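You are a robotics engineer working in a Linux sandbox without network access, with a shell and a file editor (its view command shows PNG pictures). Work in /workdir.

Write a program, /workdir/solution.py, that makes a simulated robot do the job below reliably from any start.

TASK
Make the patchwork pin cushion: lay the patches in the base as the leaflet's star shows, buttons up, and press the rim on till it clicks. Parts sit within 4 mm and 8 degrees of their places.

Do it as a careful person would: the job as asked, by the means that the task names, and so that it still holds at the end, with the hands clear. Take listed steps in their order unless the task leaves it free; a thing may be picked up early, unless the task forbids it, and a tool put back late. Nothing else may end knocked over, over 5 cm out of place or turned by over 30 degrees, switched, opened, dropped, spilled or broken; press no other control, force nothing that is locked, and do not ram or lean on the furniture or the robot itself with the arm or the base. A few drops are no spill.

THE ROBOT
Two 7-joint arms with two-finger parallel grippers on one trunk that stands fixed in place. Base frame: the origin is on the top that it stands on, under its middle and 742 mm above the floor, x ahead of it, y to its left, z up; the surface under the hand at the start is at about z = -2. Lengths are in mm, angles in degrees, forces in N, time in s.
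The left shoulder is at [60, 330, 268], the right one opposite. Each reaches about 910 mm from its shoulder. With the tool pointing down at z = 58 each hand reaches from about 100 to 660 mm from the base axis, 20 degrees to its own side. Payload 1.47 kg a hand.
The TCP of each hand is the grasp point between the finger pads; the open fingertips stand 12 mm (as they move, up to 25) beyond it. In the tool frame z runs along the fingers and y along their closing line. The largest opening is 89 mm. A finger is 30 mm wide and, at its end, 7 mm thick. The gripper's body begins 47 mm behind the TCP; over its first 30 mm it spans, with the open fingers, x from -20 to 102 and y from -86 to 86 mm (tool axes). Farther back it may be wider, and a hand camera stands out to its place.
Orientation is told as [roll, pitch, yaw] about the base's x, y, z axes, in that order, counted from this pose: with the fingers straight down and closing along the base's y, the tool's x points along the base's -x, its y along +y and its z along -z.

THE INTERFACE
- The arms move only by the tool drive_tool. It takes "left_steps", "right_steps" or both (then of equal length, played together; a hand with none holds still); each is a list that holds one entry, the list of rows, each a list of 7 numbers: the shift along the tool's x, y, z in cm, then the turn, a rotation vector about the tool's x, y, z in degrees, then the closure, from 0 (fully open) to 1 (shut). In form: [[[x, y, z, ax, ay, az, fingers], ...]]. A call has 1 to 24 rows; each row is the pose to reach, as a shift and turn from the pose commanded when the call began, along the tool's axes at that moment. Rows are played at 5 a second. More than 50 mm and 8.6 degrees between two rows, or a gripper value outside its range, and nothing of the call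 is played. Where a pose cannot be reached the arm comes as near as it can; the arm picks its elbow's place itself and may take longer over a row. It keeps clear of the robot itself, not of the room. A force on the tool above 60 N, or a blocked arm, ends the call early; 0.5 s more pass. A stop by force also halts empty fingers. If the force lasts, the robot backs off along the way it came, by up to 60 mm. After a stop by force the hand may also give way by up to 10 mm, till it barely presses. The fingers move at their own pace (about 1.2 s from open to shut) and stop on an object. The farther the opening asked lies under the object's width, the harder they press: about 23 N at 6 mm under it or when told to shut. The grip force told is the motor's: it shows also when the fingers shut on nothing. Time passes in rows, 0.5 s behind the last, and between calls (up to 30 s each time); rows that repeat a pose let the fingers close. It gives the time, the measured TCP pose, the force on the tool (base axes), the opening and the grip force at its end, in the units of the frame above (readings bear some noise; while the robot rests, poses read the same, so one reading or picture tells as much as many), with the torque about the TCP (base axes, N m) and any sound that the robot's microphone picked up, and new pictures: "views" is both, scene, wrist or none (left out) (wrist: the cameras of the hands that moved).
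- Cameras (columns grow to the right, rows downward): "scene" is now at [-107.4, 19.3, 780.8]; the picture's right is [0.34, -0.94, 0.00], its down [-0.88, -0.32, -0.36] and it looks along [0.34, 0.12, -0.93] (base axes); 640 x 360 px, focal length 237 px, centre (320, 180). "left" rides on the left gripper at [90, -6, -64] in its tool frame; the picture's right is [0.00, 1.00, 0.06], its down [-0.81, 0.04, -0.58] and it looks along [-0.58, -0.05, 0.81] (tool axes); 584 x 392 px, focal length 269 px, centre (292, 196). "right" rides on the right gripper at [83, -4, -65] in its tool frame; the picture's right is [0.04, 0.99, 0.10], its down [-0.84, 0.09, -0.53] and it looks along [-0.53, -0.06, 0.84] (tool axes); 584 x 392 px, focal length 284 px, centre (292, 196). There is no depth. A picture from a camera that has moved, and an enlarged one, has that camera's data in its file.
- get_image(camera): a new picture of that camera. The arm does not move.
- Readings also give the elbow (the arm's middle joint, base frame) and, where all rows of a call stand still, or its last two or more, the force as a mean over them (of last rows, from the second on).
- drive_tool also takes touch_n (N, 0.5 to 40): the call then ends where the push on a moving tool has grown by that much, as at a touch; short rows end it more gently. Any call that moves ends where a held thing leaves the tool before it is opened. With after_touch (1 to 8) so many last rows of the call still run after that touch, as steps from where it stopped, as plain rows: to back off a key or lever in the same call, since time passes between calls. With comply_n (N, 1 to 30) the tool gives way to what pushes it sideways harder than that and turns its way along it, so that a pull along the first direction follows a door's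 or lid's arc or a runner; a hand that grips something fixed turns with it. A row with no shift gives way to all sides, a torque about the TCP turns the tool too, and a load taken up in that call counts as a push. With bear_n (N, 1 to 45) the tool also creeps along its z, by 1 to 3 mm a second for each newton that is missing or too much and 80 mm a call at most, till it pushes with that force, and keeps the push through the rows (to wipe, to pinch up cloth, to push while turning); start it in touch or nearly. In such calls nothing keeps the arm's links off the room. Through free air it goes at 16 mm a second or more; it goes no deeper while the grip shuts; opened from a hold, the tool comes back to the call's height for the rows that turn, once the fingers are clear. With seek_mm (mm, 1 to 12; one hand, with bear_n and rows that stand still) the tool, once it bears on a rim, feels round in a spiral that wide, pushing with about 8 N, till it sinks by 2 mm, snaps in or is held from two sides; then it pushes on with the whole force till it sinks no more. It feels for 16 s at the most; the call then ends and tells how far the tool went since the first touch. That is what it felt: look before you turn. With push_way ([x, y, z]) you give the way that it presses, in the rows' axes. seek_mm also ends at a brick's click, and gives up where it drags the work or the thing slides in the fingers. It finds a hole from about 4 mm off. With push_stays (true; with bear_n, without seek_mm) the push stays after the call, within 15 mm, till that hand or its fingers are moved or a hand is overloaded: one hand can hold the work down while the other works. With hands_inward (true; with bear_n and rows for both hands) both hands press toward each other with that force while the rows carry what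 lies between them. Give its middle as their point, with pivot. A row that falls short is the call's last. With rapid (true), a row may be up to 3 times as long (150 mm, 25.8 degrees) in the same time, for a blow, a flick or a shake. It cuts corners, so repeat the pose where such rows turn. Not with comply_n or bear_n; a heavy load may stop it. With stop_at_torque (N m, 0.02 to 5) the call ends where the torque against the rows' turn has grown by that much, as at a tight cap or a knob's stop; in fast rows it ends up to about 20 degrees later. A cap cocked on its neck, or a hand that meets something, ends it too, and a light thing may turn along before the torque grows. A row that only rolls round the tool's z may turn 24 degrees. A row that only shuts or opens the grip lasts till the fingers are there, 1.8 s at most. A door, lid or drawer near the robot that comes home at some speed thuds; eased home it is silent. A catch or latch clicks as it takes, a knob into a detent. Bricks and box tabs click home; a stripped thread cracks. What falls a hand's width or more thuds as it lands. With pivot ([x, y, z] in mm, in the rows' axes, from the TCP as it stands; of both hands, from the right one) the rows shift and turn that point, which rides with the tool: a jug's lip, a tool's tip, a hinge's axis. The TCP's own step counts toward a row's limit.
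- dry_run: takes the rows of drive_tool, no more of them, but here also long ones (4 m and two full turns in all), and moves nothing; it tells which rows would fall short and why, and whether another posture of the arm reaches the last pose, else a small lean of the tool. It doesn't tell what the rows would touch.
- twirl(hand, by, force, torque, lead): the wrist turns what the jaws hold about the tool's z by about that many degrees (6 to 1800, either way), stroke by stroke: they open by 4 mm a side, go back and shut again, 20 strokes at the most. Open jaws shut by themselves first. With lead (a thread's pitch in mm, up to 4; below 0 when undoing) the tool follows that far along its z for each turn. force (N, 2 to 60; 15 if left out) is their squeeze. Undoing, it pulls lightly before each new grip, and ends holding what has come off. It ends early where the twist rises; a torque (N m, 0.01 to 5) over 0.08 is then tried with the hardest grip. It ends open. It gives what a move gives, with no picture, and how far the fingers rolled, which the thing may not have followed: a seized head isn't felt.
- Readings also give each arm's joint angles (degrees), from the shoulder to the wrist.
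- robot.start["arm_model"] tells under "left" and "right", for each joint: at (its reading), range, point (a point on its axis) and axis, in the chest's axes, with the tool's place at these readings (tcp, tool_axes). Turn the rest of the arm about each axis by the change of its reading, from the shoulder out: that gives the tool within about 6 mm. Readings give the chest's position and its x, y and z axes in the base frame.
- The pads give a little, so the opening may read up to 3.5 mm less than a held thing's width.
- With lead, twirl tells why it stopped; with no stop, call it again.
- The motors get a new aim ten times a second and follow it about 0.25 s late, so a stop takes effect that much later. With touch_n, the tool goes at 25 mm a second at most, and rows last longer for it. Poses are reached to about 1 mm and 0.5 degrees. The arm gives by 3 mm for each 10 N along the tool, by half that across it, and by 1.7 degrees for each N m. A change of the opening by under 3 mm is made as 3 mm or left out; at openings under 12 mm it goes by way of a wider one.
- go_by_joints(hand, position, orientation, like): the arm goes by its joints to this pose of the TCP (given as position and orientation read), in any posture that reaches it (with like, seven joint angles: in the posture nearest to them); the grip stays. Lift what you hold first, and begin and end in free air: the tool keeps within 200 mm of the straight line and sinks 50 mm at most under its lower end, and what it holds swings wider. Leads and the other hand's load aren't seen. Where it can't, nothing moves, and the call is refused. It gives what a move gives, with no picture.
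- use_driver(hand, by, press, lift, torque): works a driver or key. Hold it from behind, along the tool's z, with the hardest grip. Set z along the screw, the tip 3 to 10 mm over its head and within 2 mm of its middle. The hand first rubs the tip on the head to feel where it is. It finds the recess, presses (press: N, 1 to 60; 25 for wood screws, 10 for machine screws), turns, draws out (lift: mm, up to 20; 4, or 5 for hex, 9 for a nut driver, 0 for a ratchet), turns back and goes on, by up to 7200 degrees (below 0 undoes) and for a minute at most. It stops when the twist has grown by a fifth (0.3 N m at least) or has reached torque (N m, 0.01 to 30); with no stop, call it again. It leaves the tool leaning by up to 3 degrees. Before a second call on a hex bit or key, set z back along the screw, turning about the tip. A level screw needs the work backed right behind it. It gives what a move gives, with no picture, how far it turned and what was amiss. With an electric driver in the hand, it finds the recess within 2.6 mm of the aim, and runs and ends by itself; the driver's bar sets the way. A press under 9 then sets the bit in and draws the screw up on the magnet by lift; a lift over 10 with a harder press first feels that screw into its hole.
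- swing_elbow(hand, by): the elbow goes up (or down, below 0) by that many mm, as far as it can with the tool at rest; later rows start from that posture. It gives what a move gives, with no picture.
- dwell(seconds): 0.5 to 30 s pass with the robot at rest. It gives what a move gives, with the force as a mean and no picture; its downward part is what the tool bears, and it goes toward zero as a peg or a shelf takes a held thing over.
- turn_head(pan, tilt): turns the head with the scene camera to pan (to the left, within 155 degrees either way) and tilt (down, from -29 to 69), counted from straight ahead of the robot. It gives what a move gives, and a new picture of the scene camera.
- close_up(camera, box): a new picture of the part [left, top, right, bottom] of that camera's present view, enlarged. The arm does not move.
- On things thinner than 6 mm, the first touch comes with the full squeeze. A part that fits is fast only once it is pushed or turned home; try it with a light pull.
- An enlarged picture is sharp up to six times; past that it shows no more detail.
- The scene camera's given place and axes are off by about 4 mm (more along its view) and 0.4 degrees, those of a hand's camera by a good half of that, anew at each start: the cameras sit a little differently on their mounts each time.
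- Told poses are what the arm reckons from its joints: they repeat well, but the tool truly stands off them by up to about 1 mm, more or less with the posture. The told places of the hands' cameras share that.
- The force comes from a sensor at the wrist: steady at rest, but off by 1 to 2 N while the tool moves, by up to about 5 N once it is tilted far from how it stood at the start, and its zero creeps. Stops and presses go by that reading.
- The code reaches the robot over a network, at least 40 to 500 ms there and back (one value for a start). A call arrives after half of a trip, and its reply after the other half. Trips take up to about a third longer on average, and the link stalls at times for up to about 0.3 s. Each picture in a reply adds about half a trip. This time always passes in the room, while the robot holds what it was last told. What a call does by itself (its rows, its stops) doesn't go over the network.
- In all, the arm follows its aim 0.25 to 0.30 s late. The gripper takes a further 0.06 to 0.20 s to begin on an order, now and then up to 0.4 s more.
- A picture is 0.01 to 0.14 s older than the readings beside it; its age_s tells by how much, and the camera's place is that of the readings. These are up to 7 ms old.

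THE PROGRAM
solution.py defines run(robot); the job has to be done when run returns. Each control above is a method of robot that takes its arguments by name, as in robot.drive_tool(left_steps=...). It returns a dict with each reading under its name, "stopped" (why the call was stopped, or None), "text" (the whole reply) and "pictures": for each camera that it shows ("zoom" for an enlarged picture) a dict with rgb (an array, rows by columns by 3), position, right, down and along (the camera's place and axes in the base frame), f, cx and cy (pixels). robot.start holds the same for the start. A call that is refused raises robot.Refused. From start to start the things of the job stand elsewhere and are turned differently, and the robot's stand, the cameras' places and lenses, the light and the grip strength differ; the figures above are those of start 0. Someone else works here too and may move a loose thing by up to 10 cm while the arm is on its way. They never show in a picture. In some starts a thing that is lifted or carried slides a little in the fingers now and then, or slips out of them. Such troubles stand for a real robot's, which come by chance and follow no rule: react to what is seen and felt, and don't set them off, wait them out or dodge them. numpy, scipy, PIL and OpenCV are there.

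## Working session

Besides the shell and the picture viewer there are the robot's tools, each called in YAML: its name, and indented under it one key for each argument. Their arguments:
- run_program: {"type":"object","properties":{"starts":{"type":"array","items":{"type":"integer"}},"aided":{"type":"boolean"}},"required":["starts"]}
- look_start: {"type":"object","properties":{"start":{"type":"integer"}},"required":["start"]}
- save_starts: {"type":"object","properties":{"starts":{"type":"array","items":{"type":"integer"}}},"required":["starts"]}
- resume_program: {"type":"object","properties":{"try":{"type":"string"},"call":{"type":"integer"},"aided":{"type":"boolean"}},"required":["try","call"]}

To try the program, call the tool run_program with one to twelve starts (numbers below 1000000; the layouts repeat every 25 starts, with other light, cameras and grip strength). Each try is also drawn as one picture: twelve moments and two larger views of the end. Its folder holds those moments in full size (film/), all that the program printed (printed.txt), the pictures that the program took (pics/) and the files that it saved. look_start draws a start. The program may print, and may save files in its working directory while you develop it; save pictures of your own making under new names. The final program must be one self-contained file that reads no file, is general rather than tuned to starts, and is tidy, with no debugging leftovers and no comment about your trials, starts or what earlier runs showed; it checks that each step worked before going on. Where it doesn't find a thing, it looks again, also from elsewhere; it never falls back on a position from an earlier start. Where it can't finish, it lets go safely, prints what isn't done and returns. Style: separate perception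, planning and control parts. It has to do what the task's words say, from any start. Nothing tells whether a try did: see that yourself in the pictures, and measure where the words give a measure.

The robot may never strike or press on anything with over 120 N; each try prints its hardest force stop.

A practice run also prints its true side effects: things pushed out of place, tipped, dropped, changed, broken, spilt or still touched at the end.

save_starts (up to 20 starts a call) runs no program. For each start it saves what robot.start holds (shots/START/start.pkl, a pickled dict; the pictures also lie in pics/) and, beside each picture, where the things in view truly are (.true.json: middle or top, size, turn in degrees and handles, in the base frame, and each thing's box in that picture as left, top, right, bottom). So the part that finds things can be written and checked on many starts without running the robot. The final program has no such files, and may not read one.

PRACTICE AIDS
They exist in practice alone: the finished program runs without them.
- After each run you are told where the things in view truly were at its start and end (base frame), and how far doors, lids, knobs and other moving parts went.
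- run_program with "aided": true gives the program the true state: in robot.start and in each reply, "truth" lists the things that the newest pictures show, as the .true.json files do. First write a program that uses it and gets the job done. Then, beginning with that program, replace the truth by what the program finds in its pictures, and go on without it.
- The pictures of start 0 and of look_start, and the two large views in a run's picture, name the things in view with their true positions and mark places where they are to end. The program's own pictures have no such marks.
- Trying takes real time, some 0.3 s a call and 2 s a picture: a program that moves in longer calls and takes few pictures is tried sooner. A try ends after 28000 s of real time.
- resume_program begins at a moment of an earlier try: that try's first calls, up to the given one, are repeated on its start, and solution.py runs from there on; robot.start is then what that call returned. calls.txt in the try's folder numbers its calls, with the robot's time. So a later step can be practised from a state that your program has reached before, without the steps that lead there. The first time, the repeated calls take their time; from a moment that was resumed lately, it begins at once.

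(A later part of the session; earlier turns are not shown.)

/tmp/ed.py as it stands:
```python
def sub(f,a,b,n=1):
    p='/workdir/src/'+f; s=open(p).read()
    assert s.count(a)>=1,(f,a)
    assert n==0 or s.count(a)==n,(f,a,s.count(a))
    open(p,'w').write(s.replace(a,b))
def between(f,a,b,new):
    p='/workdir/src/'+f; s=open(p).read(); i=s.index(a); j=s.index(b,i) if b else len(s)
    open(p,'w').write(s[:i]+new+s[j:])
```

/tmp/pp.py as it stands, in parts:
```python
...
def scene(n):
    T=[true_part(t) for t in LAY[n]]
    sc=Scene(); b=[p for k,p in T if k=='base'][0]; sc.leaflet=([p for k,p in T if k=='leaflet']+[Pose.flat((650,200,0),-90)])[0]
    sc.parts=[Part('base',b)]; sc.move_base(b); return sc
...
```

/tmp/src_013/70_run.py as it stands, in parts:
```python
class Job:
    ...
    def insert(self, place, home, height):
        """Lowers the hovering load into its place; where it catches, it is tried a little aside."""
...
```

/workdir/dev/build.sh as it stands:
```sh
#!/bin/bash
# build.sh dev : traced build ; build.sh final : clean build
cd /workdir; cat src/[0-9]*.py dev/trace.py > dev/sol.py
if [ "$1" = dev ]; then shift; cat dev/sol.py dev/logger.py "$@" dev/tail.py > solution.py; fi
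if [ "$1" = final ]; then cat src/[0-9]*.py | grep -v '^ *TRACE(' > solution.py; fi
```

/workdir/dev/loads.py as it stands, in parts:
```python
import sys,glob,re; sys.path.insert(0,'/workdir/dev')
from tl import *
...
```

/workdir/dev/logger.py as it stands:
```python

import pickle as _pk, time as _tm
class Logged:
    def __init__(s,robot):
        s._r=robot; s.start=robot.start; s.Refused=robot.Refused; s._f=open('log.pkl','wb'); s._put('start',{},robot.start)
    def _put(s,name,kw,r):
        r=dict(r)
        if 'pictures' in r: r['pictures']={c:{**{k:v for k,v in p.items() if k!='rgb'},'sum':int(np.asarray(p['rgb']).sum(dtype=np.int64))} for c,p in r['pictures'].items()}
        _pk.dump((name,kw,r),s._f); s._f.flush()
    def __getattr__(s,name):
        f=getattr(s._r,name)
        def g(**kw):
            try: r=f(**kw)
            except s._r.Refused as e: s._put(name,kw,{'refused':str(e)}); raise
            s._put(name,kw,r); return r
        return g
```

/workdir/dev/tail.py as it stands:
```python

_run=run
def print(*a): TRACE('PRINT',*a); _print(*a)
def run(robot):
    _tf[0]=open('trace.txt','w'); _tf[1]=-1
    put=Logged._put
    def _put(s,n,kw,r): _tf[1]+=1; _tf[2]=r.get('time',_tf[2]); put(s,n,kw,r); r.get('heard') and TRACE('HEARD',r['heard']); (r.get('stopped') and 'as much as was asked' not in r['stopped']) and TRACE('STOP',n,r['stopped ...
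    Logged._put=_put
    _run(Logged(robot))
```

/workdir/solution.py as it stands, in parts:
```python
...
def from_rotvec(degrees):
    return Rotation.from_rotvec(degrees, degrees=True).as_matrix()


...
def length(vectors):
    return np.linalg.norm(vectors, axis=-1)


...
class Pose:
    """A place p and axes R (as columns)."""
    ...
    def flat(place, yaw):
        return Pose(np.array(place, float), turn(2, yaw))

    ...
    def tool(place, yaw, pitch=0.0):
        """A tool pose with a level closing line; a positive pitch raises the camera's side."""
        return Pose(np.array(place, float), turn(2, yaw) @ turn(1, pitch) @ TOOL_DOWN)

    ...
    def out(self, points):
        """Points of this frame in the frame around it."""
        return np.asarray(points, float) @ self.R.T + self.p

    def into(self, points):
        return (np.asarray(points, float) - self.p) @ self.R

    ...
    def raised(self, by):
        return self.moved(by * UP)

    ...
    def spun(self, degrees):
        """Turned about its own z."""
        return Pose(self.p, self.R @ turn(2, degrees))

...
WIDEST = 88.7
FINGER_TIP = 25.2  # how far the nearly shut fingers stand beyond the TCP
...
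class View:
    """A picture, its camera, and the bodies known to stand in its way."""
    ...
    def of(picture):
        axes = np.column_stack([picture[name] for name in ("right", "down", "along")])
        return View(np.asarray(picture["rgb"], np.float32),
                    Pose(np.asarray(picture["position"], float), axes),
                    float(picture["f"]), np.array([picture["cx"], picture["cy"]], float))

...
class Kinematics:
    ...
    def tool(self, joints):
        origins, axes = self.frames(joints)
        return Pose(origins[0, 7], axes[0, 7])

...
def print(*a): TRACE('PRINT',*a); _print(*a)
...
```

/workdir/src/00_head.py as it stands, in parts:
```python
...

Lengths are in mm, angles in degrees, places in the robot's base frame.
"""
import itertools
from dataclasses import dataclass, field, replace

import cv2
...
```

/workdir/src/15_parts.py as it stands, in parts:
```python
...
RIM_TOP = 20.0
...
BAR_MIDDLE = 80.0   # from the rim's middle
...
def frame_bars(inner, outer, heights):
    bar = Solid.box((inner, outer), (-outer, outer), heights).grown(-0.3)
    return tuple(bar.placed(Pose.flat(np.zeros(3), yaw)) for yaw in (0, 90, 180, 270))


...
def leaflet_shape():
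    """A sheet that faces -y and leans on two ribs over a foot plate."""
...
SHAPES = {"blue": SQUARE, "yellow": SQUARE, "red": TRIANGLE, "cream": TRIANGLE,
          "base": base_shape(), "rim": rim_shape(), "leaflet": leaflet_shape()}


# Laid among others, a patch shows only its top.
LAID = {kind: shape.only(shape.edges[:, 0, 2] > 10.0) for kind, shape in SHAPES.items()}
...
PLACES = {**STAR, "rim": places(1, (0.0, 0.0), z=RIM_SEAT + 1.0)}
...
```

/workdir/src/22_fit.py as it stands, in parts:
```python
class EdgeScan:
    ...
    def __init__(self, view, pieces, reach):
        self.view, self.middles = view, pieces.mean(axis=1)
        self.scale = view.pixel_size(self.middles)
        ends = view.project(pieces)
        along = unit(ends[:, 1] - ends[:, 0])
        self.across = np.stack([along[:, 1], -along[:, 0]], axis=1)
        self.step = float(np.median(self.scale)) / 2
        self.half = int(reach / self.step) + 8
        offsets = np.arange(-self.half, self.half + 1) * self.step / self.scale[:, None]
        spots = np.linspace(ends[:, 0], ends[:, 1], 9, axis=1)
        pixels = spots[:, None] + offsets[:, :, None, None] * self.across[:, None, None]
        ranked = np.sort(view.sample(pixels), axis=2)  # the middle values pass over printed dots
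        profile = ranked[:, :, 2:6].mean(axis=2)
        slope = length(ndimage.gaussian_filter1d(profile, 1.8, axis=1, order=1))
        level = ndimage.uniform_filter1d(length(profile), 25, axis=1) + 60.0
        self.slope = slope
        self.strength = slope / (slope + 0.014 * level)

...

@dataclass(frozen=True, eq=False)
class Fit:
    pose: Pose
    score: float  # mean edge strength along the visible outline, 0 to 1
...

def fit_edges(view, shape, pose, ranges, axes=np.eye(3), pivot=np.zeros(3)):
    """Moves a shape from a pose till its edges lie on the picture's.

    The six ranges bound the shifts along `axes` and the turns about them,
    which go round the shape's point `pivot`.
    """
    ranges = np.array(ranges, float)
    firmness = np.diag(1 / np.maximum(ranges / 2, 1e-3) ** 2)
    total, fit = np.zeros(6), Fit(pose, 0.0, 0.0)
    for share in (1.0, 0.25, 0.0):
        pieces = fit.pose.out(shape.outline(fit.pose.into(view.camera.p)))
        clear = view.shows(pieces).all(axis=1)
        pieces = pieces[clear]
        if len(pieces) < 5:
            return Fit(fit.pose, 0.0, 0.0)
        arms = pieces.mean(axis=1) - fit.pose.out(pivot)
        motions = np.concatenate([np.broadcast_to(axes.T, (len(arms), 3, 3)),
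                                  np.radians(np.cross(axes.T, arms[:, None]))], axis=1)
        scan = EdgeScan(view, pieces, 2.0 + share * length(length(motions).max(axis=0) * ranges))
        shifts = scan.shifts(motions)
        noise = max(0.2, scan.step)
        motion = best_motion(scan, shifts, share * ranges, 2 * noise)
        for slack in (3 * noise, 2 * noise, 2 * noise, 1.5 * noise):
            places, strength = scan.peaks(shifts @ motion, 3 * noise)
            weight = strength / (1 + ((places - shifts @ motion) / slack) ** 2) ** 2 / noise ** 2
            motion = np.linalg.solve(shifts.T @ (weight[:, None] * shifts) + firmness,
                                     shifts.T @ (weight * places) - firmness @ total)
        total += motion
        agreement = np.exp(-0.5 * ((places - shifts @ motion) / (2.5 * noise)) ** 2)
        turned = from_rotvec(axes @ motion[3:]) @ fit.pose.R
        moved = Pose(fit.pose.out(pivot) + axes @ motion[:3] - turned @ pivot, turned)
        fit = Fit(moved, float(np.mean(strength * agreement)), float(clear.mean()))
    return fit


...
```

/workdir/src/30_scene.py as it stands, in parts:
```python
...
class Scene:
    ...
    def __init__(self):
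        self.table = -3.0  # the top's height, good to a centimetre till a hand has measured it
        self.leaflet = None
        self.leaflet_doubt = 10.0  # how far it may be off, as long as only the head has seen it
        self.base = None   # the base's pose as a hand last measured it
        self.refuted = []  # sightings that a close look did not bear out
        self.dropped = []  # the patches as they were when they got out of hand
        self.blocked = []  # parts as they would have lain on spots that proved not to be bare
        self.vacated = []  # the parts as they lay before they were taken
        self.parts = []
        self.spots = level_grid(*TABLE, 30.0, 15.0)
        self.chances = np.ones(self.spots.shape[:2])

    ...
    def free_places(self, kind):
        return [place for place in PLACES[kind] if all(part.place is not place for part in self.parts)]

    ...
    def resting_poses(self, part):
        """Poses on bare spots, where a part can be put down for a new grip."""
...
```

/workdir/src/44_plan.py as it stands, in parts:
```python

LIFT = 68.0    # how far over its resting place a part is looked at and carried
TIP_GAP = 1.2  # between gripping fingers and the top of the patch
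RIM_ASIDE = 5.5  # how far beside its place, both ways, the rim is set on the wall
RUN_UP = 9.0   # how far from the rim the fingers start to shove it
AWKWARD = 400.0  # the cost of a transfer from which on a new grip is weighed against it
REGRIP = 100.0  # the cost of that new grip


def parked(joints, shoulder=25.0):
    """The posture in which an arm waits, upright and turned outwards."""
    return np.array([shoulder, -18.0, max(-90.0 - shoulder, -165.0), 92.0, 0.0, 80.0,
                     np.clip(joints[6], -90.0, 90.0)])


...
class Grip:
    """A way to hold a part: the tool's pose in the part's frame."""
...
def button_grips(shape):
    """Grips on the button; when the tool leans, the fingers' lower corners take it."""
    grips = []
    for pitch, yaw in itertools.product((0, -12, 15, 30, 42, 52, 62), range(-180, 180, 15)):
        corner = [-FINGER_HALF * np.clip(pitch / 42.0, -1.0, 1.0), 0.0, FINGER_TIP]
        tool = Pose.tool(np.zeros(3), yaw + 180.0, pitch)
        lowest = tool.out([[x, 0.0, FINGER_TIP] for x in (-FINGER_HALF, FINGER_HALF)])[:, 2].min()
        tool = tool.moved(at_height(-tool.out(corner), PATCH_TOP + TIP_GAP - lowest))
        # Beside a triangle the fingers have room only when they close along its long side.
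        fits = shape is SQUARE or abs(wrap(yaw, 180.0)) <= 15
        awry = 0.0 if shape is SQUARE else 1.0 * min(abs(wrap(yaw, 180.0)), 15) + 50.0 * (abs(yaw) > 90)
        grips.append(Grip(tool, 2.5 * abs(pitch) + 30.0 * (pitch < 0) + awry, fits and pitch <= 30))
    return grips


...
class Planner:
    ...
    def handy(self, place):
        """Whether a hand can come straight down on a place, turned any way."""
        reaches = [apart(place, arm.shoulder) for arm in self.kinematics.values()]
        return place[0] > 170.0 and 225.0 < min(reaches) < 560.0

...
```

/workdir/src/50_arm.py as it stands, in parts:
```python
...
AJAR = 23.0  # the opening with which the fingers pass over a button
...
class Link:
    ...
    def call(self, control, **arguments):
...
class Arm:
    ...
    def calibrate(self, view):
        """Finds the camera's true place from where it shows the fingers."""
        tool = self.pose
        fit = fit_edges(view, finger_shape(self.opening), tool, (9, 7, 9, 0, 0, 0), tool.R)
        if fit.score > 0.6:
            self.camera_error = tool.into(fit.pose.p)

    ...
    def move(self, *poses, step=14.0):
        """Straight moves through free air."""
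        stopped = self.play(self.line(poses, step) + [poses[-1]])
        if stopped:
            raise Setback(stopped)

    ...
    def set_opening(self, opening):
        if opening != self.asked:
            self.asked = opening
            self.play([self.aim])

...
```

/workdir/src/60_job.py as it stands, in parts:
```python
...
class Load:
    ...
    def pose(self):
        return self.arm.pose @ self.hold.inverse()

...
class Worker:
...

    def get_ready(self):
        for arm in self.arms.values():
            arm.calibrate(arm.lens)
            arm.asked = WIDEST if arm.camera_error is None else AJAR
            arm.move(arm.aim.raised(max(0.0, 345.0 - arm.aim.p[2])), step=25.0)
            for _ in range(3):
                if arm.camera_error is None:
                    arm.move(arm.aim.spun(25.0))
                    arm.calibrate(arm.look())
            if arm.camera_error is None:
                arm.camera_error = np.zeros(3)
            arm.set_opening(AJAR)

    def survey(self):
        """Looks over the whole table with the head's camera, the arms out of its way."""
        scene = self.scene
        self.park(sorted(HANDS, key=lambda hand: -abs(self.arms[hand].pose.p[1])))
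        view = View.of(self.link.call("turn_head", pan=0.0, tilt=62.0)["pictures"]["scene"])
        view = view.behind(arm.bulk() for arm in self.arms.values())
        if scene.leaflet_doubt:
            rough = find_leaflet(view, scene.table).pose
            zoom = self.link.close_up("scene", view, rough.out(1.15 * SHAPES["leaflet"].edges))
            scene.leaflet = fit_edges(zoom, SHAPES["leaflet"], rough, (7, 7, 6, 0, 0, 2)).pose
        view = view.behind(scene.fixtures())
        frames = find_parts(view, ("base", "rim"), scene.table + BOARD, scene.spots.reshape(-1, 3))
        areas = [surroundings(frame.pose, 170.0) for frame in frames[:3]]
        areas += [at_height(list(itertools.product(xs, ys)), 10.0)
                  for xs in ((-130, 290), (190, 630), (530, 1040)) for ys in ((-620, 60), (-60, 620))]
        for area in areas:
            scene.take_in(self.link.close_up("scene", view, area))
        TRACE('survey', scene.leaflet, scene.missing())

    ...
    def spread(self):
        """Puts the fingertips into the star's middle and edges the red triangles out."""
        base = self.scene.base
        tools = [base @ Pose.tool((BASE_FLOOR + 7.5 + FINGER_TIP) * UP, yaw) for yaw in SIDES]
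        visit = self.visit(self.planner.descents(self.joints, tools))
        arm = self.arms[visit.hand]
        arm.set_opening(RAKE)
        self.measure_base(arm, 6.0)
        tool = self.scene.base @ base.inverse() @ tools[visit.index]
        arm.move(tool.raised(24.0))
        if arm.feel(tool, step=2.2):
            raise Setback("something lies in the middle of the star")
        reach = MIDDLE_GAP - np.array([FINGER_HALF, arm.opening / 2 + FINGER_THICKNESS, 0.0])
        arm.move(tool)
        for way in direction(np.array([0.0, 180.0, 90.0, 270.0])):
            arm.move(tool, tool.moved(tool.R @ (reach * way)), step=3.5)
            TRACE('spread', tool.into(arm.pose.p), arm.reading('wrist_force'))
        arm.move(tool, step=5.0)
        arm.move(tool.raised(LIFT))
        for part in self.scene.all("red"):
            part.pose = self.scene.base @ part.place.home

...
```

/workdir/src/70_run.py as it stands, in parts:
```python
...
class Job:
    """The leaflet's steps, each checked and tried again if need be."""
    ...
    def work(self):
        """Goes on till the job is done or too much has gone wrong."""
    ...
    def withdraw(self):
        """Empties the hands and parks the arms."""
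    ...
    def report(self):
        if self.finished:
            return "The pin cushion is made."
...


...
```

```bash
cd /workdir && cat src/50_arm.py; cat dev/ed.py dev/trace.py
```

```text
# ---------------------------------------------------------------------------------------------
# Control
# ---------------------------------------------------------------------------------------------

AJAR = 23.0  # the opening with which the fingers pass over a button
GRIP = 7.0   # asked for, it squeezes any of the parts firmly
PINCH = 12.0  # holds a soft triangle's button without curling the patch
SHUT = 0.0
RAKE = 16.0  # the opening at which the two fingertips span a square


class Setback(Exception):
    """A step did not work; it may be tried again."""


class Refusal(Setback):
    """The robot turned a call down, and nothing moved."""


class Slip(Setback):
    """The robot tells that what it held has left the fingers."""


class Shortfall(Setback):
    """An arm could not reach a pose from the posture that it is in."""

    def __init__(self, arm):
        super().__init__(f"the {arm.hand} arm fell short")
        self.hand, self.posture = arm.hand, arm.joints


class Link:
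    """The robot, its latest readings, and whether it has heard a click."""

    def __init__(self, robot):
        self.robot, self.readings, self.clicked = robot, dict(robot.start), False

    def call(self, control, **arguments):
        try:
            reply = getattr(self.robot, control)(**arguments)
        except self.robot.Refused as refusal:
            raise Refusal(f"{control} was refused: {refusal}") from refusal
        self.readings.update(reply)
        self.clicked |= any(word in str(reply.get("heard")) for word in ("click", "snap"))
        return reply

    def close_up(self, camera, view, points):
        """An enlarged picture of some points; `view` is the camera's whole present view."""
        zoom = View.of(self.call("close_up", camera=camera, box=view.box(points))["pictures"]["zoom"])
        return replace(zoom, blockers=view.blockers)


class Arm:
    """One arm with its gripper and camera."""

    def __init__(self, link, hand):
        self.link, self.hand = link, hand
        start = link.readings
        self.kinematics = Kinematics(start["arm_model"][hand], start["chest position"])
        self.aim, self.asked = self.pose, self.opening
        self.lens = View.of(start["pictures"][hand])
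        self.mount = self.pose.inverse() @ self.lens.camera
        self.camera_error = None

    def reading(self, name):
        return np.array(self.link.readings[f"{self.hand}_{name}"], float)

    @property
    def pose(self):
        axes = Rotation.from_euler("xyz", self.reading("orientation"), degrees=True).as_matrix()
        return Pose(self.reading("position"), axes @ TOOL_DOWN)

    @property
    def joints(self):
        return self.reading("joint angles")

    @property
    def opening(self):
        return float(self.reading("opening"))

    def bulk(self, count=None):
        return Balls(self.kinematics.spheres(self.joints)[0, :count], self.kinematics.radii[:count] + 4.0)

    def calibrate(self, view):
        """Finds the camera's true place from where it shows the fingers."""
        tool = self.pose
        fit = fit_edges(view, finger_shape(self.opening), tool, (9, 7, 9, 0, 0, 0), tool.R)
        if fit.score > 0.6:
            self.camera_error = tool.into(fit.pose.p)

    def look(self, points=None):
        """A picture from the hand's camera, enlarged on some points if any are given."""
        tool = self.pose
        if points is None:
            view = View.of(self.link.call("get_image", camera=self.hand)["pictures"][self.hand])
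        else:
            view = self.link.close_up(self.hand, replace(self.lens, camera=tool @ self.mount), points)
        if self.camera_error is None:
            return view
        view = replace(view, camera=view.camera.moved(-tool.R @ self.camera_error))
        return view.behind([self.bulk(11), *finger_bulk(tool, self.opening)])

    def rows(self, poses):
        """The argument of drive_tool that takes this arm through poses, one to a row."""
        closure = float(np.clip(1.0 - self.asked / WIDEST, 0.0, 1.0))
        steps = [self.aim.inverse() @ pose for pose in poses]
        rows = [[*(step.p / 10).tolist(), *to_rotvec(step.R).tolist(), closure] for step in steps]
        return {f"{self.hand}_steps": [rows]}

    def play(self, poses, **options):
        """Drives through poses; gives the reason if the arm was stopped."""
        for batch in (poses[first:first + 24] for first in range(0, len(poses), 24)):
            reply = self.link.call("drive_tool", **self.rows(batch), **options)
            self.arrive(batch[-1], reply["stopped"])
            if reply["stopped"]:
                return reply["stopped"]
            if "out of reach" in reply["text"]:
                raise Shortfall(self)
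        return None

    def arrive(self, aim, stopped):
        """Rows count from the commanded pose, so that is kept as long as the arm follows it."""
        shift, swing = aim.gap(self.pose)
        self.aim = self.pose if stopped or shift > 2.0 or swing > 1.0 else aim
        if stopped and "left the tool" in stopped:
            raise Slip(stopped)

    def line(self, poses, step):
        rows = []
        for a, b in zip((self.aim, *poses), poses):
            shift, swing = a.gap(b)
            count = int(max(shift / step, swing / min(5.0, 0.4 * step))) + 1
            rows += [a.towards(b, (i + 1) / count) for i in range(count)]
        return rows

    def move(self, *poses, step=14.0):
        """Straight moves through free air."""
        stopped = self.play(self.line(poses, step) + [poses[-1]])
        if stopped:
            raise Setback(stopped)

    def feel(self, pose, step=1.8):
        """Goes slowly towards a pose; tells whether something was touched on the way."""
        return bool(self.play(self.line((pose,), step), touch_n=3.0))

    def lift(self, height):
        """Goes straight up or, where the arm cannot, back along the tool."""
        try:
            self.move(self.aim.raised(height))
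        except Shortfall:
            self.move(self.aim.backed(height / max(-self.aim.R[2, 2], 0.55)))

    def set_opening(self, opening):
        if opening != self.asked:
            self.asked = opening
            self.play([self.aim])

    def swing(self, posture, pose):
        angles = Rotation.from_matrix(pose.R @ TOOL_DOWN).as_euler("xyz", degrees=True)
        stopped = self.link.call("go_by_joints", hand=self.hand, position=pose.p.tolist(),
                                 orientation=angles.tolist(), like=posture.tolist())["stopped"]
        self.arrive(pose, stopped)
        if stopped:
            raise Setback(stopped)

    def hop(self, posture, pose):
        """Goes by the joints to a posture at a pose; a way that is refused is gone bit by bit."""
        share = 1.0
        for _ in range(16):
            stop = self.joints + share * (posture - self.joints)
            try:
                if share == 1.0:
                    return self.swing(posture, pose)
                self.swing(stop, self.kinematics.tool(stop))
                share = 1.0
            except Refusal:
                share *= 0.75
        raise Refusal(f"the {self.hand} arm finds no way")

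    def follow(self, postures, goal):
        """Goes through postures, the last of which is at the pose `goal`."""
        for posture in postures[:-1]:
            self.hop(posture, self.kinematics.tool(posture))
        self.hop(postures[-1], goal)
def sub(f,a,b,n=1):
    p='/workdir/src/'+f; s=open(p).read()
    assert s.count(a)>=1,(f,a)
    assert n==0 or s.count(a)==n,(f,a,s.count(a))
    open(p,'w').write(s.replace(a,b))
def between(f,a,b,new):
    p='/workdir/src/'+f; s=open(p).read(); i=s.index(a); j=s.index(b,i) if b else len(s)
    open(p,'w').write(s[:i]+new+s[j:])

np.set_printoptions(precision=1,suppress=True,linewidth=200)
_tf=[None,0,0.]
def _fmt(x):
    if isinstance(x,Pose): return '<%.1f %.1f %.1f y%.1f t%.1f>'%(*x.p,x.yaw,x.tilt)
    if isinstance(x,Fit): return 'fit%s s%.2f v%.2f'%(_fmt(x.pose),x.score,x.seen)
    if isinstance(x,(float,np.floating)): return '%.1f'%x
    return str(x)
def TRACE(*a):
    s=' '.join(map(_fmt,a))
    if _tf[0]: _tf[0].write('#%d %.0fs %s\n'%(_tf[1],_tf[2],s)); _tf[0].flush()
    else: _print(s)
_print=print
```

```bash
cd /workdir && dev/build.sh final && cat > /tmp/unused.py <<'E'
import ast,re,collections
s=open('/workdir/solution.py').read(); t=ast.parse(s)
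defs=[]
for n in ast.walk(t):
    if isinstance(n,(ast.FunctionDef,ast.ClassDef)): defs.append(n.name)
    if isinstance(n,(ast.Import,ast.ImportFrom)): defs+= [a.asname or a.name for a in n.names]
for n in t.body:
    if isinstance(n,ast.Assign):
        for x in ast.walk(n.targets[0]):
            if isinstance(x,ast.Name): defs.append(x.id)
loads=collections.Counter(); stores=set()
for n in ast.walk(t):
    if isinstance(n,ast.Name) and isinstance(n.ctx,ast.Load): loads[n.id]+=1
    if isinstance(n,ast.Attribute):
        if isinstance(n.ctx,ast.Load): loads[n.attr]+=1
        else: stores.add(n.attr)
    if isinstance(n,ast.AnnAssign): stores.add(n.target.id)
print('unused',[d for d in set(defs)|stores if not loads[d] and not d.startswith('__')])
for f in ast.walk(t):
    if isinstance(f,ast.FunctionDef):
        L={x.id for x in ast.walk(f) if isinstance(x,ast.Name) and isinstance(x.ctx,ast.Load)}
        S={x.id for x in ast.walk(f) if isinstance(x,ast.Name) and isinstance(x.ctx,ast.Store)}|{a.arg for a in f.args.args}
        u=[x for x in S-L if x not in('_',)]
        if u: print(f.name,u)
        if f.args.defaults: print('  defaults',f.name,[a.arg for a in f.args.args[-len(f.args.defaults):]])
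for i,l in enumerate(s.split('\n')):
    if len(l)>110: print(i+1,len(l),l)
print(len(s.split('\n')), collections.Counter(min(len(l)//10*10,110) for l in s.split('\n')))
E
python3 /tmp/unused.py
```

```text
unused ['field']
  defaults wrap ['period']
  defaults cut_line ['trim']
  defaults cut_loop ['trim']
  defaults circle ['count']
  defaults places ['yaw', 'entry', 'snug', 'z']
  defaults fit_edges ['axes', 'pivot']
  defaults find_parts ['least']
  defaults parked ['shoulder']
  defaults tool ['pitch']
sightings ['merit']
  defaults sightings ['lean']
  defaults over_base ['margin']
  defaults postures ['step', 'spare']
  defaults __init__ ['load']
  defaults gaps ['working']
  defaults spare ['working']
sweep ['self']
  defaults room ['load', 'alone']
  defaults visits ['hands', 'load']
  defaults looks ['first_yaw']
  defaults descents ['hands']
  defaults route ['load']
  defaults bulk ['count']
  defaults look ['points']
  defaults feel ['step']
  defaults park ['hands']
close_in ['self']
  defaults lower ['below']
1380 112     return [Grip(Pose.flat(np.zeros(3), side) @ Pose.tool((-19.5, BAR_MIDDLE, RIM_TOP + FINGER_TIP - 8.0), yaw),
2090 112         spots = [pose for pose in scene.resting_poses(part) if part.kind == "rim" or self.planner.handy(pose.p)]
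2278 115         left = [f"{len(self.scene.free_places(kind))} x {kind}" for kind in PLACES if self.scene.free_places(kind)]
2287 Counter({0: 411, 20: 258, 30: 238, 60: 222, 70: 198, 40: 194, 90: 183, 50: 182, 80: 181, 10: 157, 100: 59, 110: 4})
```

```bash
cd /workdir && grep -n "pivot" src/* | grep -v "22_fit" ; cat > /tmp/e.py <<'E'
import sys; sys.path.insert(0,'/workdir/dev')
from ed import *
sub('00_head.py','dataclass, field, replace','dataclass, replace')
sub('00_head.py','import itertools\n','import itertools\nfrom contextlib import suppress\n')
sub('00_head.py','''Lengths are in mm, angles in degrees, places in the robot's base frame.
''','''The parts are found with the head's camera and measured with the hands' cameras, by fitting their
edges. Each patch is carried by its button, let down by touch and looked at in its place. The rim
is set on the base's wall, shoved till it drops round it, and pressed with both hands till it clicks.

Lengths are in mm, angles in degrees, places in the robot's base frame.
''')
sub('22_fit.py','axes=np.eye(3), pivot=np.zeros(3)):','axes=np.eye(3)):')
sub('22_fit.py','''    The six ranges bound the shifts along `axes` and the turns about them,
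    which go round the shape's point `pivot`.
''','''    The six ranges bound the shifts along `axes` and the turns about them.
''')
sub('22_fit.py','pieces.mean(axis=1) - fit.pose.out(pivot)','pieces.mean(axis=1) - fit.pose.p')
sub('22_fit.py','''        turned = from_rotvec(axes @ motion[3:]) @ fit.pose.R
        moved = Pose(fit.pose.out(pivot) + axes @ motion[:3] - turned @ pivot, turned)
''','''        moved = Pose(fit.pose.p + axes @ motion[:3], from_rotvec(axes @ motion[3:]) @ fit.pose.R)
''')
sub('22_fit.py','''        slope = length(ndimage.gaussian_filter1d(profile, 1.8, axis=1, order=1))
''','''        self.slope = length(ndimage.gaussian_filter1d(profile, 1.8, axis=1, order=1))
''')
sub('22_fit.py','''        self.slope = slope
        self.strength = slope / (slope + 0.014 * level)''','''        self.strength = self.slope / (self.slope + 0.014 * level)''')
sub('15_parts.py','for yaw in (0, 90, 180, 270)','for yaw in SIDES',0)
sub('15_parts.py','''"leaflet": leaflet_shape()}


# Laid''','''"leaflet": leaflet_shape()}
# Laid''')
between('44_plan.py','LIFT = 68.0','\n\ndef parked','''LIFT = 68.0      # how far over its resting place a part is looked at and carried
TIP_GAP = 1.2    # between gripping fingers and the top of the patch
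RIM_ASIDE = 5.5  # how far beside its place, both ways, the rim is set on the wall
RUN_UP = 9.0     # how far from the rim the fingers start to shove it
AWKWARD = 400.0  # the cost of a transfer from which on a new grip is weighed against it
REGRIP = 100.0   # the cost of that new grip
''')
between('44_plan.py','    return [Grip(Pose.flat(np.zeros(3), side)','\n\n@dataclass','''    spot = (-19.5, BAR_MIDDLE, RIM_TOP + FINGER_TIP - 8.0)
    return [Grip(Pose.flat(np.zeros(3), side) @ Pose.tool(spot, yaw), 0.0 if yaw else 40.0, True)
            for side in SIDES for yaw in (0, 180)]
''')
sub('44_plan.py','else 1.0 * min(abs','else min(abs')
between('50_arm.py','AJAR = 23.0','\n\nclass Setback','''AJAR = 23.0   # the opening with which the fingers pass over a button
RAKE = 16.0   # the opening at which the two fingertips span a square
PINCH = 12.0  # holds a soft triangle's button without curling the patch
GRIP = 7.0    # asked for, it squeezes any of the parts firmly
SHUT = 0.0
''')
sub('50_arm.py','''        self.camera_error = None
''','''        self.camera_error, self.calibrated = np.zeros(3), False
        self.calibrate(self.lens)
''')
sub('50_arm.py','''            self.camera_error = tool.into(fit.pose.p)
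''','''            self.camera_error, self.calibrated = tool.into(fit.pose.p), True

    def picture(self):
        return View.of(self.link.call("get_image", camera=self.hand)["pictures"][self.hand])
''')
sub('50_arm.py','''"""A picture from the hand's camera, enlarged on some points if any are given."""''','''"""The hand camera's view from its true place, enlarged on some points if any are given."""''')
sub('50_arm.py','''            view = View.of(self.link.call("get_image", camera=self.hand)["pictures"][self.hand])
''','''            view = self.picture()
''')
sub('50_arm.py','''        if self.camera_error is None:
            return view
''','')
between('60_job.py','    def get_ready(self):','    def survey','''    def get_ready(self):
        """Lifts the hands; a camera that has not made out its fingers tries other backgrounds."""
        for arm in self.arms.values():
            arm.asked = AJAR if arm.calibrated else WIDEST
            with suppress(Shortfall):
                arm.move(arm.aim.raised(max(0.0, 345.0 - arm.aim.p[2])), step=25.0)
                for _ in range(3):
                    if not arm.calibrated:
                        arm.move(arm.aim.spun(25.0))
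                        arm.calibrate(arm.picture())
            arm.set_opening(AJAR)

''')
sub('70_run.py','''        spots = [pose for pose in scene.resting_poses(part) if part.kind == "rim" or self.planner.handy(pose.p)]
''','''        spots = [pose for pose in scene.resting_poses(part)
                 if part.kind == "rim" or self.planner.handy(pose.p)]
''')
between('70_run.py','        left = [f"{len(self',None,'''        counts = {kind: len(self.scene.free_places(kind)) for kind in PLACES}
        left = ", ".join(f"{count} x {kind}" for kind, count in counts.items() if count)
        return f"Not done: the rim has not clicked; parts not laid: {left or 'none'}."


def run(robot):
    job = Job(robot)
    try:
        job.work()
    except Setback as setback:
        print(f"Setback: {setback}")
    finally:
        job.withdraw()
        print(job.report())
''')
sub('30_scene.py','''        self.dropped = []  # the patches as they were when they got out of hand
''','''        self.dropped = []  # the patches as they were when they got out of hand
''')
E
python3 /tmp/e.py && dev/build.sh final && python3 /tmp/unused.py | grep -v defaults; python3 -c "import solution"; grep -n "camera_error" solution.py; grep -n "TRACE" solution.py
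```

```text
unused []
sightings ['merit']
sweep ['self']
close_in ['self']
2294 Counter({0: 412, 20: 258, 30: 241, 60: 224, 70: 197, 90: 189, 40: 189, 50: 185, 80: 182, 10: 157, 100: 59, 110: 1})
1596:        self.camera_error, self.calibrated = np.zeros(3), False
1623:            self.camera_error, self.calibrated = tool.into(fit.pose.p), True
1635:        view = replace(view, camera=view.camera.moved(-tool.R @ self.camera_error))
```

run_program:
  starts: [125,126,127,128,129,130,131,132]

```text
start 125: the program ran to its end; ended at 642 s after 401 calls; force stops 0; side effects: none; picture: runs/048_start125/film.png
truly, at the start (base frame, mm): square patch middle [403.0, 333.0, 19.0], turned -82.0 degrees; square patch middle [193.0, 492.0, 19.0], turned -92.0 degrees; square patch middle [401.0, 418.0, 19.0], turned -83.0 degrees; square patch middle [86.0, -82.0, 11.0], turned -93.0 degrees; square patch middle [293.0, 495.0, 19.0], turned -91.0 degrees; three-cornered patch middle [192.0, 417.0, 15.0], turned -84.0 degrees; three-cornered patch middle [201.0, 28.0, 15.0], turned -86.0 degrees; three-cornered patch middle [291.0, 420.0, 15.0], turned -83.0 degrees; three-cornered patch middle [201.0, 323.0, 15.0], turned 88.0 degrees; three-cornered patch middle [-9.0, -188.0, 7.0], turned 148.0 degrees; three-cornered patch middle [307.0, 327.0, 15.0], turned 90.0 degrees; three-cornered patch middle [413.0, 243.0, 15.0], turned 96.0 degrees; cushion rim middle [360.0, -179.0, 16.0], turned -92.0 degrees; brown project board middle [308.0, 175.0, 2.0], turned -88.0 degrees; weighted cushion base middle [263.0, 174.0, 17.0], turned -88.0 degrees; pin cushion leaflet middle [602.0, 233.0, 131.0], turned -87.0 degrees
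truly, at the end (base frame, mm): square patch middle [263.0, 174.0, 29.0], turned -88.0 degrees; square patch middle [213.0, 221.0, 29.0], turned -179.0 degrees; square patch middle [313.0, 127.0, 29.0], turned -179.0 degrees; square patch middle [309.0, 225.0, 29.0], turned -88.0 degrees; square patch middle [215.0, 125.0, 29.0], turned -178.0 degrees; three-cornered patch middle [256.0, 217.0, 25.0], turned 2.0 degrees; three-cornered patch middle [306.0, 181.0, 25.0], turned -89.0 degrees; three-cornered patch middle [220.0, 167.0, 25.0], turned 92.0 degrees; three-cornered patch middle [271.0, 132.0, 25.0], turned -179.0 degrees; three-cornered patch middle [317.0, 169.0, 25.0], turned 91.0 degrees; three-cornered patch middle [209.0, 179.0, 25.0], turned -88.0 degrees; three-cornered patch middle [267.0, 229.0, 25.0], turned -178.0 degrees; three-cornered patch middle [257.0, 120.0, 25.0], turned 1.0 degrees; cushion rim middle [263.0, 174.0, 26.0], turned 91.0 degrees
Setback: stopped in row 5 (right hand): the held thing left the tool; the commanded pose is now the measured one
Setback: a cream patch slipped out of the fingers
Setback: stopped in row 5 (right hand): the held thing left the tool; the commanded pose is now the measured one
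Setback: a yellow patch slipped out of the fingers
The pin cushion is made.

start 126: the program ran to its end; ended at 692 s after 371 calls; force stops 0; side effects: none; picture: runs/048_start126/film.png
truly, at the start (base frame, mm): square patch middle [456.0, 30.0, 13.0], turned -73.0 degrees; square patch middle [224.0, 155.0, 13.0], turned -83.0 degrees; square patch middle [440.0, 114.0, 13.0], turned -74.0 degrees; square patch middle [322.0, 173.0, 13.0], turned -82.0 degrees; three-cornered patch middle [234.0, 81.0, 9.0], turned -75.0 degrees; three-cornered patch middle [303.0, -303.0, 9.0], turned -77.0 degrees; three-cornered patch middle [419.0, 198.0, 9.0], turned -82.0 degrees; three-cornered patch middle [332.0, 99.0, 9.0], turned -74.0 degrees; three-cornered patch middle [257.0, -11.0, 9.0], turned 97.0 degrees; three-cornered patch middle [328.0, -396.0, 9.0], turned 104.0 degrees; three-cornered patch middle [362.0, 9.0, 9.0], turned 99.0 degrees; three-cornered patch middle [479.0, -57.0, 9.0], turned 105.0 degrees; cushion rim middle [520.0, -388.0, 10.0], turned -70.0 degrees; pin cushion leaflet middle [660.0, 19.0, 125.0], turned -72.0 degrees; brown project board middle [386.0, -140.0, -3.0], turned -79.0 degrees; weighted cushion base middle [342.0, -149.0, 12.0], turned -79.0 degrees
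truly, at the end (base frame, mm): square patch middle [342.0, -148.0, 23.0], turned -78.0 degrees; square patch middle [285.0, -110.0, 23.0], turned -79.0 degrees; square patch middle [380.0, -92.0, 23.0], turned -79.0 degrees; square patch middle [303.0, -206.0, 23.0], turned 101.0 degrees; square patch middle [399.0, -188.0, 23.0], turned -79.0 degrees; three-cornered patch middle [356.0, -190.0, 19.0], turned -170.0 degrees; three-cornered patch middle [383.0, -133.0, 19.0], turned -80.0 degrees; three-cornered patch middle [301.0, -164.0, 19.0], turned 100.0 degrees; three-cornered patch middle [326.0, -108.0, 19.0], turned 10.0 degrees; three-cornered patch middle [396.0, -145.0, 19.0], turned 99.0 degrees; three-cornered patch middle [345.0, -202.0, 19.0], turned 10.0 degrees; three-cornered patch middle [337.0, -94.0, 19.0], turned -169.0 degrees; three-cornered patch middle [287.0, -153.0, 19.0], turned -79.0 degrees; cushion rim middle [342.0, -149.0, 20.0], turned -169.0 degrees
Setback: stopped in row 5 (right hand): the held thing left the tool; the commanded pose is now the measured one
Setback: a blue patch slipped out of the fingers
The pin cushion is made.

start 127: the program ran to its end; ended at 610 s after 387 calls; force stops 0; side effects: none; picture: runs/048_start127/film.png
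truly, at the start (base frame, mm): square patch middle [469.0, 128.0, 14.0], turned -43.0 degrees; square patch middle [584.0, -333.0, 14.0], turned 74.0 degrees; square patch middle [400.0, -212.0, 14.0], turned 83.0 degrees; square patch middle [864.0, 228.0, 6.0], turned -107.0 degrees; square patch middle [487.0, -312.0, 14.0], turned 75.0 degrees; three-cornered patch middle [604.0, -261.0, 10.0], turned 82.0 degrees; three-cornered patch middle [687.0, 120.0, 10.0], turned 80.0 degrees; three-cornered patch middle [258.0, -273.0, 2.0], turned 41.0 degrees; three-cornered patch middle [506.0, -240.0, 10.0], turned 83.0 degrees; three-cornered patch middle [617.0, -167.0, 10.0], turned -106.0 degrees; three-cornered patch middle [927.0, 301.0, 2.0], turned -23.0 degrees; three-cornered patch middle [513.0, -146.0, 10.0], turned -104.0 degrees; three-cornered patch middle [430.0, -39.0, 10.0], turned -98.0 degrees; cushion rim middle [515.0, 272.0, 11.0], turned -107.0 degrees; pin cushion leaflet middle [249.0, -12.0, 126.0], turned 82.0 degrees; teal t-shirt middle [289.0, 446.0, 21.0], its own corners (two of the hem, then the upper outer ends) [[347.0, 415.0, -5.0], [337.0, 506.0, -5.0], [313.0, 539.0, -5.0], [315.0, 356.0, -5.0]], the middle of its top edge [196.0, 487.0, -5.0], 20% lying open
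truly, at the end (base frame, mm): square patch middle [593.0, -7.0, 24.0], turned -12.0 degrees; square patch middle [630.0, -65.0, 24.0], turned 78.0 degrees; square patch middle [535.0, -45.0, 24.0], turned 78.0 degrees; square patch middle [649.0, 30.0, 24.0], turned 167.0 degrees; square patch middle [555.0, 49.0, 24.0], turned 77.0 degrees; three-cornered patch middle [636.0, -10.0, 20.0], turned -102.0 degrees; three-cornered patch middle [595.0, 35.0, 20.0], turned -11.0 degrees; three-cornered patch middle [589.0, -52.0, 20.0], turned 168.0 degrees; three-cornered patch middle [549.0, -5.0, 20.0], turned 78.0 degrees; three-cornered patch middle [541.0, 11.0, 20.0], turned -103.0 degrees; three-cornered patch middle [609.0, 45.0, 20.0], turned 169.0 degrees; three-cornered patch middle [575.0, -60.0, 20.0], turned -12.0 degrees; three-cornered patch middle [645.0, -25.0, 20.0], turned 78.0 degrees; cushion rim middle [592.0, -8.0, 21.0], turned 168.0 degrees
The pin cushion is made.

start 128: the program ran to its end; ended at 634 s after 391 calls; force stops 0; side effects: none; picture: runs/048_start128/film.png
truly, at the start (base frame, mm): square patch middle [478.0, 212.0, 17.0], turned -90.0 degrees; square patch middle [290.0, 396.0, 17.0], turned -100.0 degrees; square patch middle [486.0, 296.0, 17.0], turned -91.0 degrees; square patch middle [70.0, -204.0, 9.0], turned -11.0 degrees; square patch middle [390.0, 386.0, 17.0], turned -99.0 degrees; three-cornered patch middle [279.0, 323.0, 13.0], turned -92.0 degrees; three-cornered patch middle [237.0, -65.0, 13.0], turned -94.0 degrees; three-cornered patch middle [489.0, 383.0, 13.0], turned -99.0 degrees; three-cornered patch middle [378.0, 313.0, 13.0], turned -91.0 degrees; three-cornered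 patch middle [276.0, 228.0, 13.0], turned 80.0 degrees; three-cornered patch middle [-36.0, -216.0, 5.0], turned -56.0 degrees; three-cornered patch middle [381.0, 218.0, 13.0], turned 82.0 degrees; three-cornered patch middle [475.0, 121.0, 13.0], turned 88.0 degrees; cushion rim middle [398.0, -276.0, 14.0], turned 11.0 degrees; weighted cushion base middle [318.0, 72.0, 15.0], turned -96.0 degrees; brown project board middle [363.0, 68.0, 0.0], turned -96.0 degrees
truly, at the end (base frame, mm): square patch middle [318.0, 72.0, 27.0], turned -10.0 degrees; square patch middle [275.0, 125.0, 27.0], turned -6.0 degrees; square patch middle [372.0, 116.0, 27.0], turned -96.0 degrees; square patch middle [265.0, 29.0, 27.0], turned 84.0 degrees; square patch middle [362.0, 19.0, 27.0], turned 174.0 degrees; three-cornered patch middle [316.0, 116.0, 23.0], turned -6.0 degrees; three-cornered patch middle [363.0, 75.0, 23.0], turned -96.0 degrees; three-cornered patch middle [275.0, 69.0, 23.0], turned 84.0 degrees; three-cornered patch middle [320.0, 29.0, 23.0], turned 174.0 degrees; three-cornered patch middle [371.0, 60.0, 23.0], turned 84.0 degrees; three-cornered patch middle [265.0, 84.0, 23.0], turned -94.0 degrees; three-cornered patch middle [305.0, 19.0, 23.0], turned -6.0 degrees; three-cornered patch middle [330.0, 125.0, 23.0], turned 174.0 degrees; cushion rim middle [319.0, 72.0, 24.0], turned -6.0 degrees
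The pin cushion is made.

start 129: the program ran to its end; ended at 754 s after 410 calls; force stops 0; side effects: none; picture: runs/048_start129/film.png
truly, at the start (base frame, mm): square patch middle [412.0, 234.0, 13.0], turned -74.0 degrees; square patch middle [180.0, 359.0, 13.0], turned -84.0 degrees; square patch middle [396.0, 317.0, 13.0], turned -75.0 degrees; square patch middle [151.0, -221.0, 5.0], turned -132.0 degrees; square patch middle [279.0, 377.0, 13.0], turned -83.0 degrees; three-cornered patch middle [190.0, 285.0, 9.0], turned -76.0 degrees; three-cornered patch middle [258.0, -99.0, 9.0], turned -78.0 degrees; three-cornered patch middle [375.0, 402.0, 9.0], turned -83.0 degrees; three-cornered patch middle [288.0, 303.0, 9.0], turned -75.0 degrees; three-cornered patch middle [213.0, 193.0, 9.0], turned 96.0 degrees; three-cornered patch middle [192.0, -341.0, 1.0], turned -140.0 degrees; three-cornered patch middle [318.0, 213.0, 9.0], turned 98.0 degrees; three-cornered patch middle [435.0, 146.0, 9.0], turned 104.0 degrees; cushion rim middle [483.0, -205.0, 10.0], turned 37.0 degrees; pin cushion leaflet middle [620.0, 186.0, 125.0], turned -84.0 degrees; weighted cushion base middle [297.0, 55.0, 11.0], turned -80.0 degrees
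truly, at the end (base frame, mm): square patch middle [297.0, 55.0, 23.0], turned -80.0 degrees; square patch middle [258.0, -2.0, 23.0], turned 10.0 degrees; square patch middle [336.0, 112.0, 23.0], turned -80.0 degrees; square patch middle [354.0, 16.0, 23.0], turned -80.0 degrees; square patch middle [241.0, 94.0, 23.0], turned 9.0 degrees; three-cornered patch middle [255.0, 40.0, 19.0], turned 100.0 degrees; three-cornered patch middle [338.0, 69.0, 19.0], turned -80.0 degrees; three-cornered patch middle [311.0, 14.0, 19.0], turned -170.0 degrees; three-cornered patch middle [282.0, 97.0, 19.0], turned 10.0 degrees; three-cornered patch middle [299.0, 1.0, 19.0], turned 10.0 degrees; three-cornered patch middle [294.0, 109.0, 19.0], turned -170.0 degrees; three-cornered patch middle [352.0, 57.0, 19.0], turned 100.0 degrees; three-cornered patch middle [242.0, 52.0, 19.0], turned -80.0 degrees; cushion rim middle [297.0, 55.0, 20.0], turned 10.0 degrees
Setback: stopped (right hand): the held thing left the tool; the commanded pose is now the measured one
Setback: a blue patch slipped out of the fingers
Setback: stopped in row 6 (right hand): the held thing left the tool; the commanded pose is now the measured one
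Setback: a blue patch slipped out of the fingers
The pin cushion is made.

start 130: the program ran to its end; ended at 635 s after 382 calls; force stops 0; side effects: none; picture: runs/048_start130/film.png
truly, at the start (base frame, mm): square patch middle [491.0, 289.0, 20.0], turned -92.0 degrees; square patch middle [309.0, 480.0, 20.0], turned -102.0 degrees; square patch middle [502.0, 373.0, 20.0], turned -93.0 degrees; square patch middle [109.0, -218.0, 12.0], turned -105.0 degrees; square patch middle [409.0, 467.0, 20.0], turned -101.0 degrees; three-cornered patch middle [296.0, 406.0, 16.0], turned -94.0 degrees; three-cornered patch middle [242.0, 20.0, 16.0], turned -96.0 degrees; three-cornered patch middle [508.0, 460.0, 16.0], turned -101.0 degrees; three-cornered patch middle [395.0, 393.0, 16.0], turned -93.0 degrees; three-cornered patch middle [290.0, 312.0, 16.0], turned 78.0 degrees; three-cornered patch middle [134.0, -82.0, 8.0], turned 11.0 degrees; three-cornered patch middle [486.0, 199.0, 16.0], turned 86.0 degrees; cushion rim middle [429.0, -140.0, 17.0], turned 65.0 degrees; brown project board middle [371.0, 149.0, 3.0], turned -98.0 degrees; weighted cushion base middle [327.0, 155.0, 18.0], turned -98.0 degrees; pin cushion leaflet middle [673.0, 197.0, 132.0], turned -94.0 degrees
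truly, at the end (base frame, mm): square patch middle [328.0, 155.0, 30.0], turned -97.0 degrees; square patch middle [272.0, 114.0, 30.0], turned 173.0 degrees; square patch middle [369.0, 101.0, 30.0], turned 172.0 degrees; square patch middle [285.0, 210.0, 30.0], turned 172.0 degrees; square patch middle [381.0, 197.0, 30.0], turned -98.0 degrees; three-cornered patch middle [326.0, 200.0, 26.0], turned -8.0 degrees; three-cornered patch middle [370.0, 156.0, 26.0], turned -97.0 degrees; three-cornered patch middle [282.0, 155.0, 26.0], turned 83.0 degrees; three-cornered patch middle [328.0, 112.0, 26.0], turned 172.0 degrees; three-cornered patch middle [340.0, 209.0, 26.0], turned 172.0 degrees; three-cornered patch middle [275.0, 170.0, 26.0], turned -99.0 degrees; three-cornered patch middle [315.0, 102.0, 26.0], turned -7.0 degrees; three-cornered patch middle [380.0, 141.0, 26.0], turned 83.0 degrees; cushion rim middle [327.0, 155.0, 27.0], turned -8.0 degrees
Setback: stopped in row 5 (left hand): the held thing left the tool; the commanded pose is now the measured one
Setback: a blue patch slipped out of the fingers
The pin cushion is made.

start 131: the program ran to its end; ended at 692 s after 441 calls; force stops 0; side effects: none; picture: runs/048_start131/film.png
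truly, at the start (base frame, mm): square patch middle [388.0, -101.0, 15.0], turned 82.0 degrees; square patch middle [545.0, -312.0, 15.0], turned 72.0 degrees; square patch middle [367.0, -183.0, 15.0], turned 81.0 degrees; square patch middle [919.0, 184.0, 7.0], turned 160.0 degrees; square patch middle [448.0, -287.0, 15.0], turned 73.0 degrees; three-cornered patch middle [568.0, -240.0, 11.0], turned 80.0 degrees; three-cornered patch middle [668.0, 136.0, 11.0], turned 78.0 degrees; three-cornered patch middle [350.0, -268.0, 11.0], turned 73.0 degrees; three-cornered patch middle [471.0, -216.0, 11.0], turned 81.0 degrees; three-cornered patch middle [585.0, -148.0, 11.0], turned -108.0 degrees; three-cornered patch middle [853.0, 323.0, 3.0], turned 2.0 degrees; three-cornered patch middle [482.0, -121.0, 11.0], turned -106.0 degrees; three-cornered patch middle [404.0, -11.0, 11.0], turned -100.0 degrees; cushion rim middle [519.0, 305.0, 12.0], turned 77.0 degrees; brown project board middle [524.0, 24.0, -1.0], turned 76.0 degrees; weighted cushion base middle [567.0, 13.0, 14.0], turned 76.0 degrees
truly, at the end (base frame, mm): square patch middle [569.0, 13.0, 25.0], turned 76.0 degrees; square patch middle [534.0, 72.0, 25.0], turned 76.0 degrees; square patch middle [510.0, -21.0, 25.0], turned 76.0 degrees; square patch middle [628.0, 48.0, 25.0], turned 76.0 degrees; square patch middle [604.0, -46.0, 25.0], turned 76.0 degrees; three-cornered patch middle [613.0, 9.0, 21.0], turned -105.0 degrees; three-cornered patch middle [525.0, 19.0, 21.0], turned 75.0 degrees; three-cornered patch middle [564.0, -31.0, 21.0], turned 165.0 degrees; three-cornered patch middle [573.0, 56.0, 21.0], turned -15.0 degrees; three-cornered patch middle [549.0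, -37.0, 21.0], turned -15.0 degrees; three-cornered patch middle [589.0, 65.0, 21.0], turned 167.0 degrees; three-cornered patch middle [518.0, 34.0, 21.0], turned -105.0 degrees; three-cornered patch middle [620.0, -6.0, 21.0], turned 75.0 degrees; cushion rim middle [569.0, 13.0, 22.0], turned 166.0 degrees
Setback: stopped in row 1 (left hand): the held thing left the tool; the commanded pose is now the measured one
Setback: a cream patch is not seen clearly in the fingers
Setback: a cream patch slipped out of the fingers
The pin cushion is made.

start 132: the program ran to its end; ended at 611 s after 368 calls; force stops 0; side effects: none; picture: runs/048_start132/film.png
truly, at the start (base frame, mm): square patch middle [407.0, -120.0, 19.0], turned 90.0 degrees; square patch middle [595.0, -305.0, 19.0], turned 80.0 degrees; square patch middle [399.0, -205.0, 19.0], turned 89.0 degrees; square patch middle [887.0, 229.0, 11.0], turned -53.0 degrees; square patch middle [496.0, -295.0, 19.0], turned 81.0 degrees; three-cornered patch middle [606.0, -231.0, 15.0], turned 88.0 degrees; three-cornered patch middle [648.0, 157.0, 15.0], turned 86.0 degrees; three-cornered patch middle [396.0, -291.0, 15.0], turned 81.0 degrees; three-cornered patch middle [507.0, -221.0, 15.0], turned 89.0 degrees; three-cornered patch middle [680.0, -121.0, 7.0], turned 126.0 degrees; three-cornered patch middle [770.0, 274.0, 7.0], turned -74.0 degrees; three-cornered patch middle [504.0, -126.0, 15.0], turned -98.0 degrees; three-cornered patch middle [410.0, -29.0, 15.0], turned -92.0 degrees; cushion rim middle [478.0, 371.0, 15.0], turned -93.0 degrees; pin cushion leaflet middle [240.0, -73.0, 131.0], turned 85.0 degrees; brown project board middle [522.0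, 24.0, 2.0], turned 84.0 degrees
truly, at the end (base frame, mm): square patch middle [568.0, 19.0, 29.0], turned 84.0 degrees; square patch middle [524.0, 72.0, 29.0], turned 84.0 degrees; square patch middle [514.0, -24.0, 29.0], turned 84.0 degrees; square patch middle [621.0, 63.0, 29.0], turned 174.0 degrees; square patch middle [611.0, -34.0, 29.0], turned 85.0 degrees; three-cornered patch middle [611.0, 22.0, 25.0], turned -95.0 degrees; three-cornered patch middle [565.0, 63.0, 25.0], turned -6.0 degrees; three-cornered patch middle [569.0, -25.0, 25.0], turned 174.0 degrees; three-cornered patch middle [524.0, 17.0, 25.0], turned 84.0 degrees; three-cornered patch middle [621.0, 7.0, 25.0], turned 83.0 degrees; three-cornered patch middle [579.0, 73.0, 25.0], turned 175.0 degrees; three-cornered patch middle [514.0, 31.0, 25.0], turned -96.0 degrees; three-cornered patch middle [555.0, -33.0, 25.0], turned -6.0 degrees; cushion rim middle [568.0, 20.0, 26.0], turned -6.0 degrees
Setback: stopped (right hand): the held thing left the tool; the commanded pose is now the measured one
Setback: a red patch slipped out of the fingers
Setback: the rim lies otherwise than planned for
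The pin cushion is made.
```

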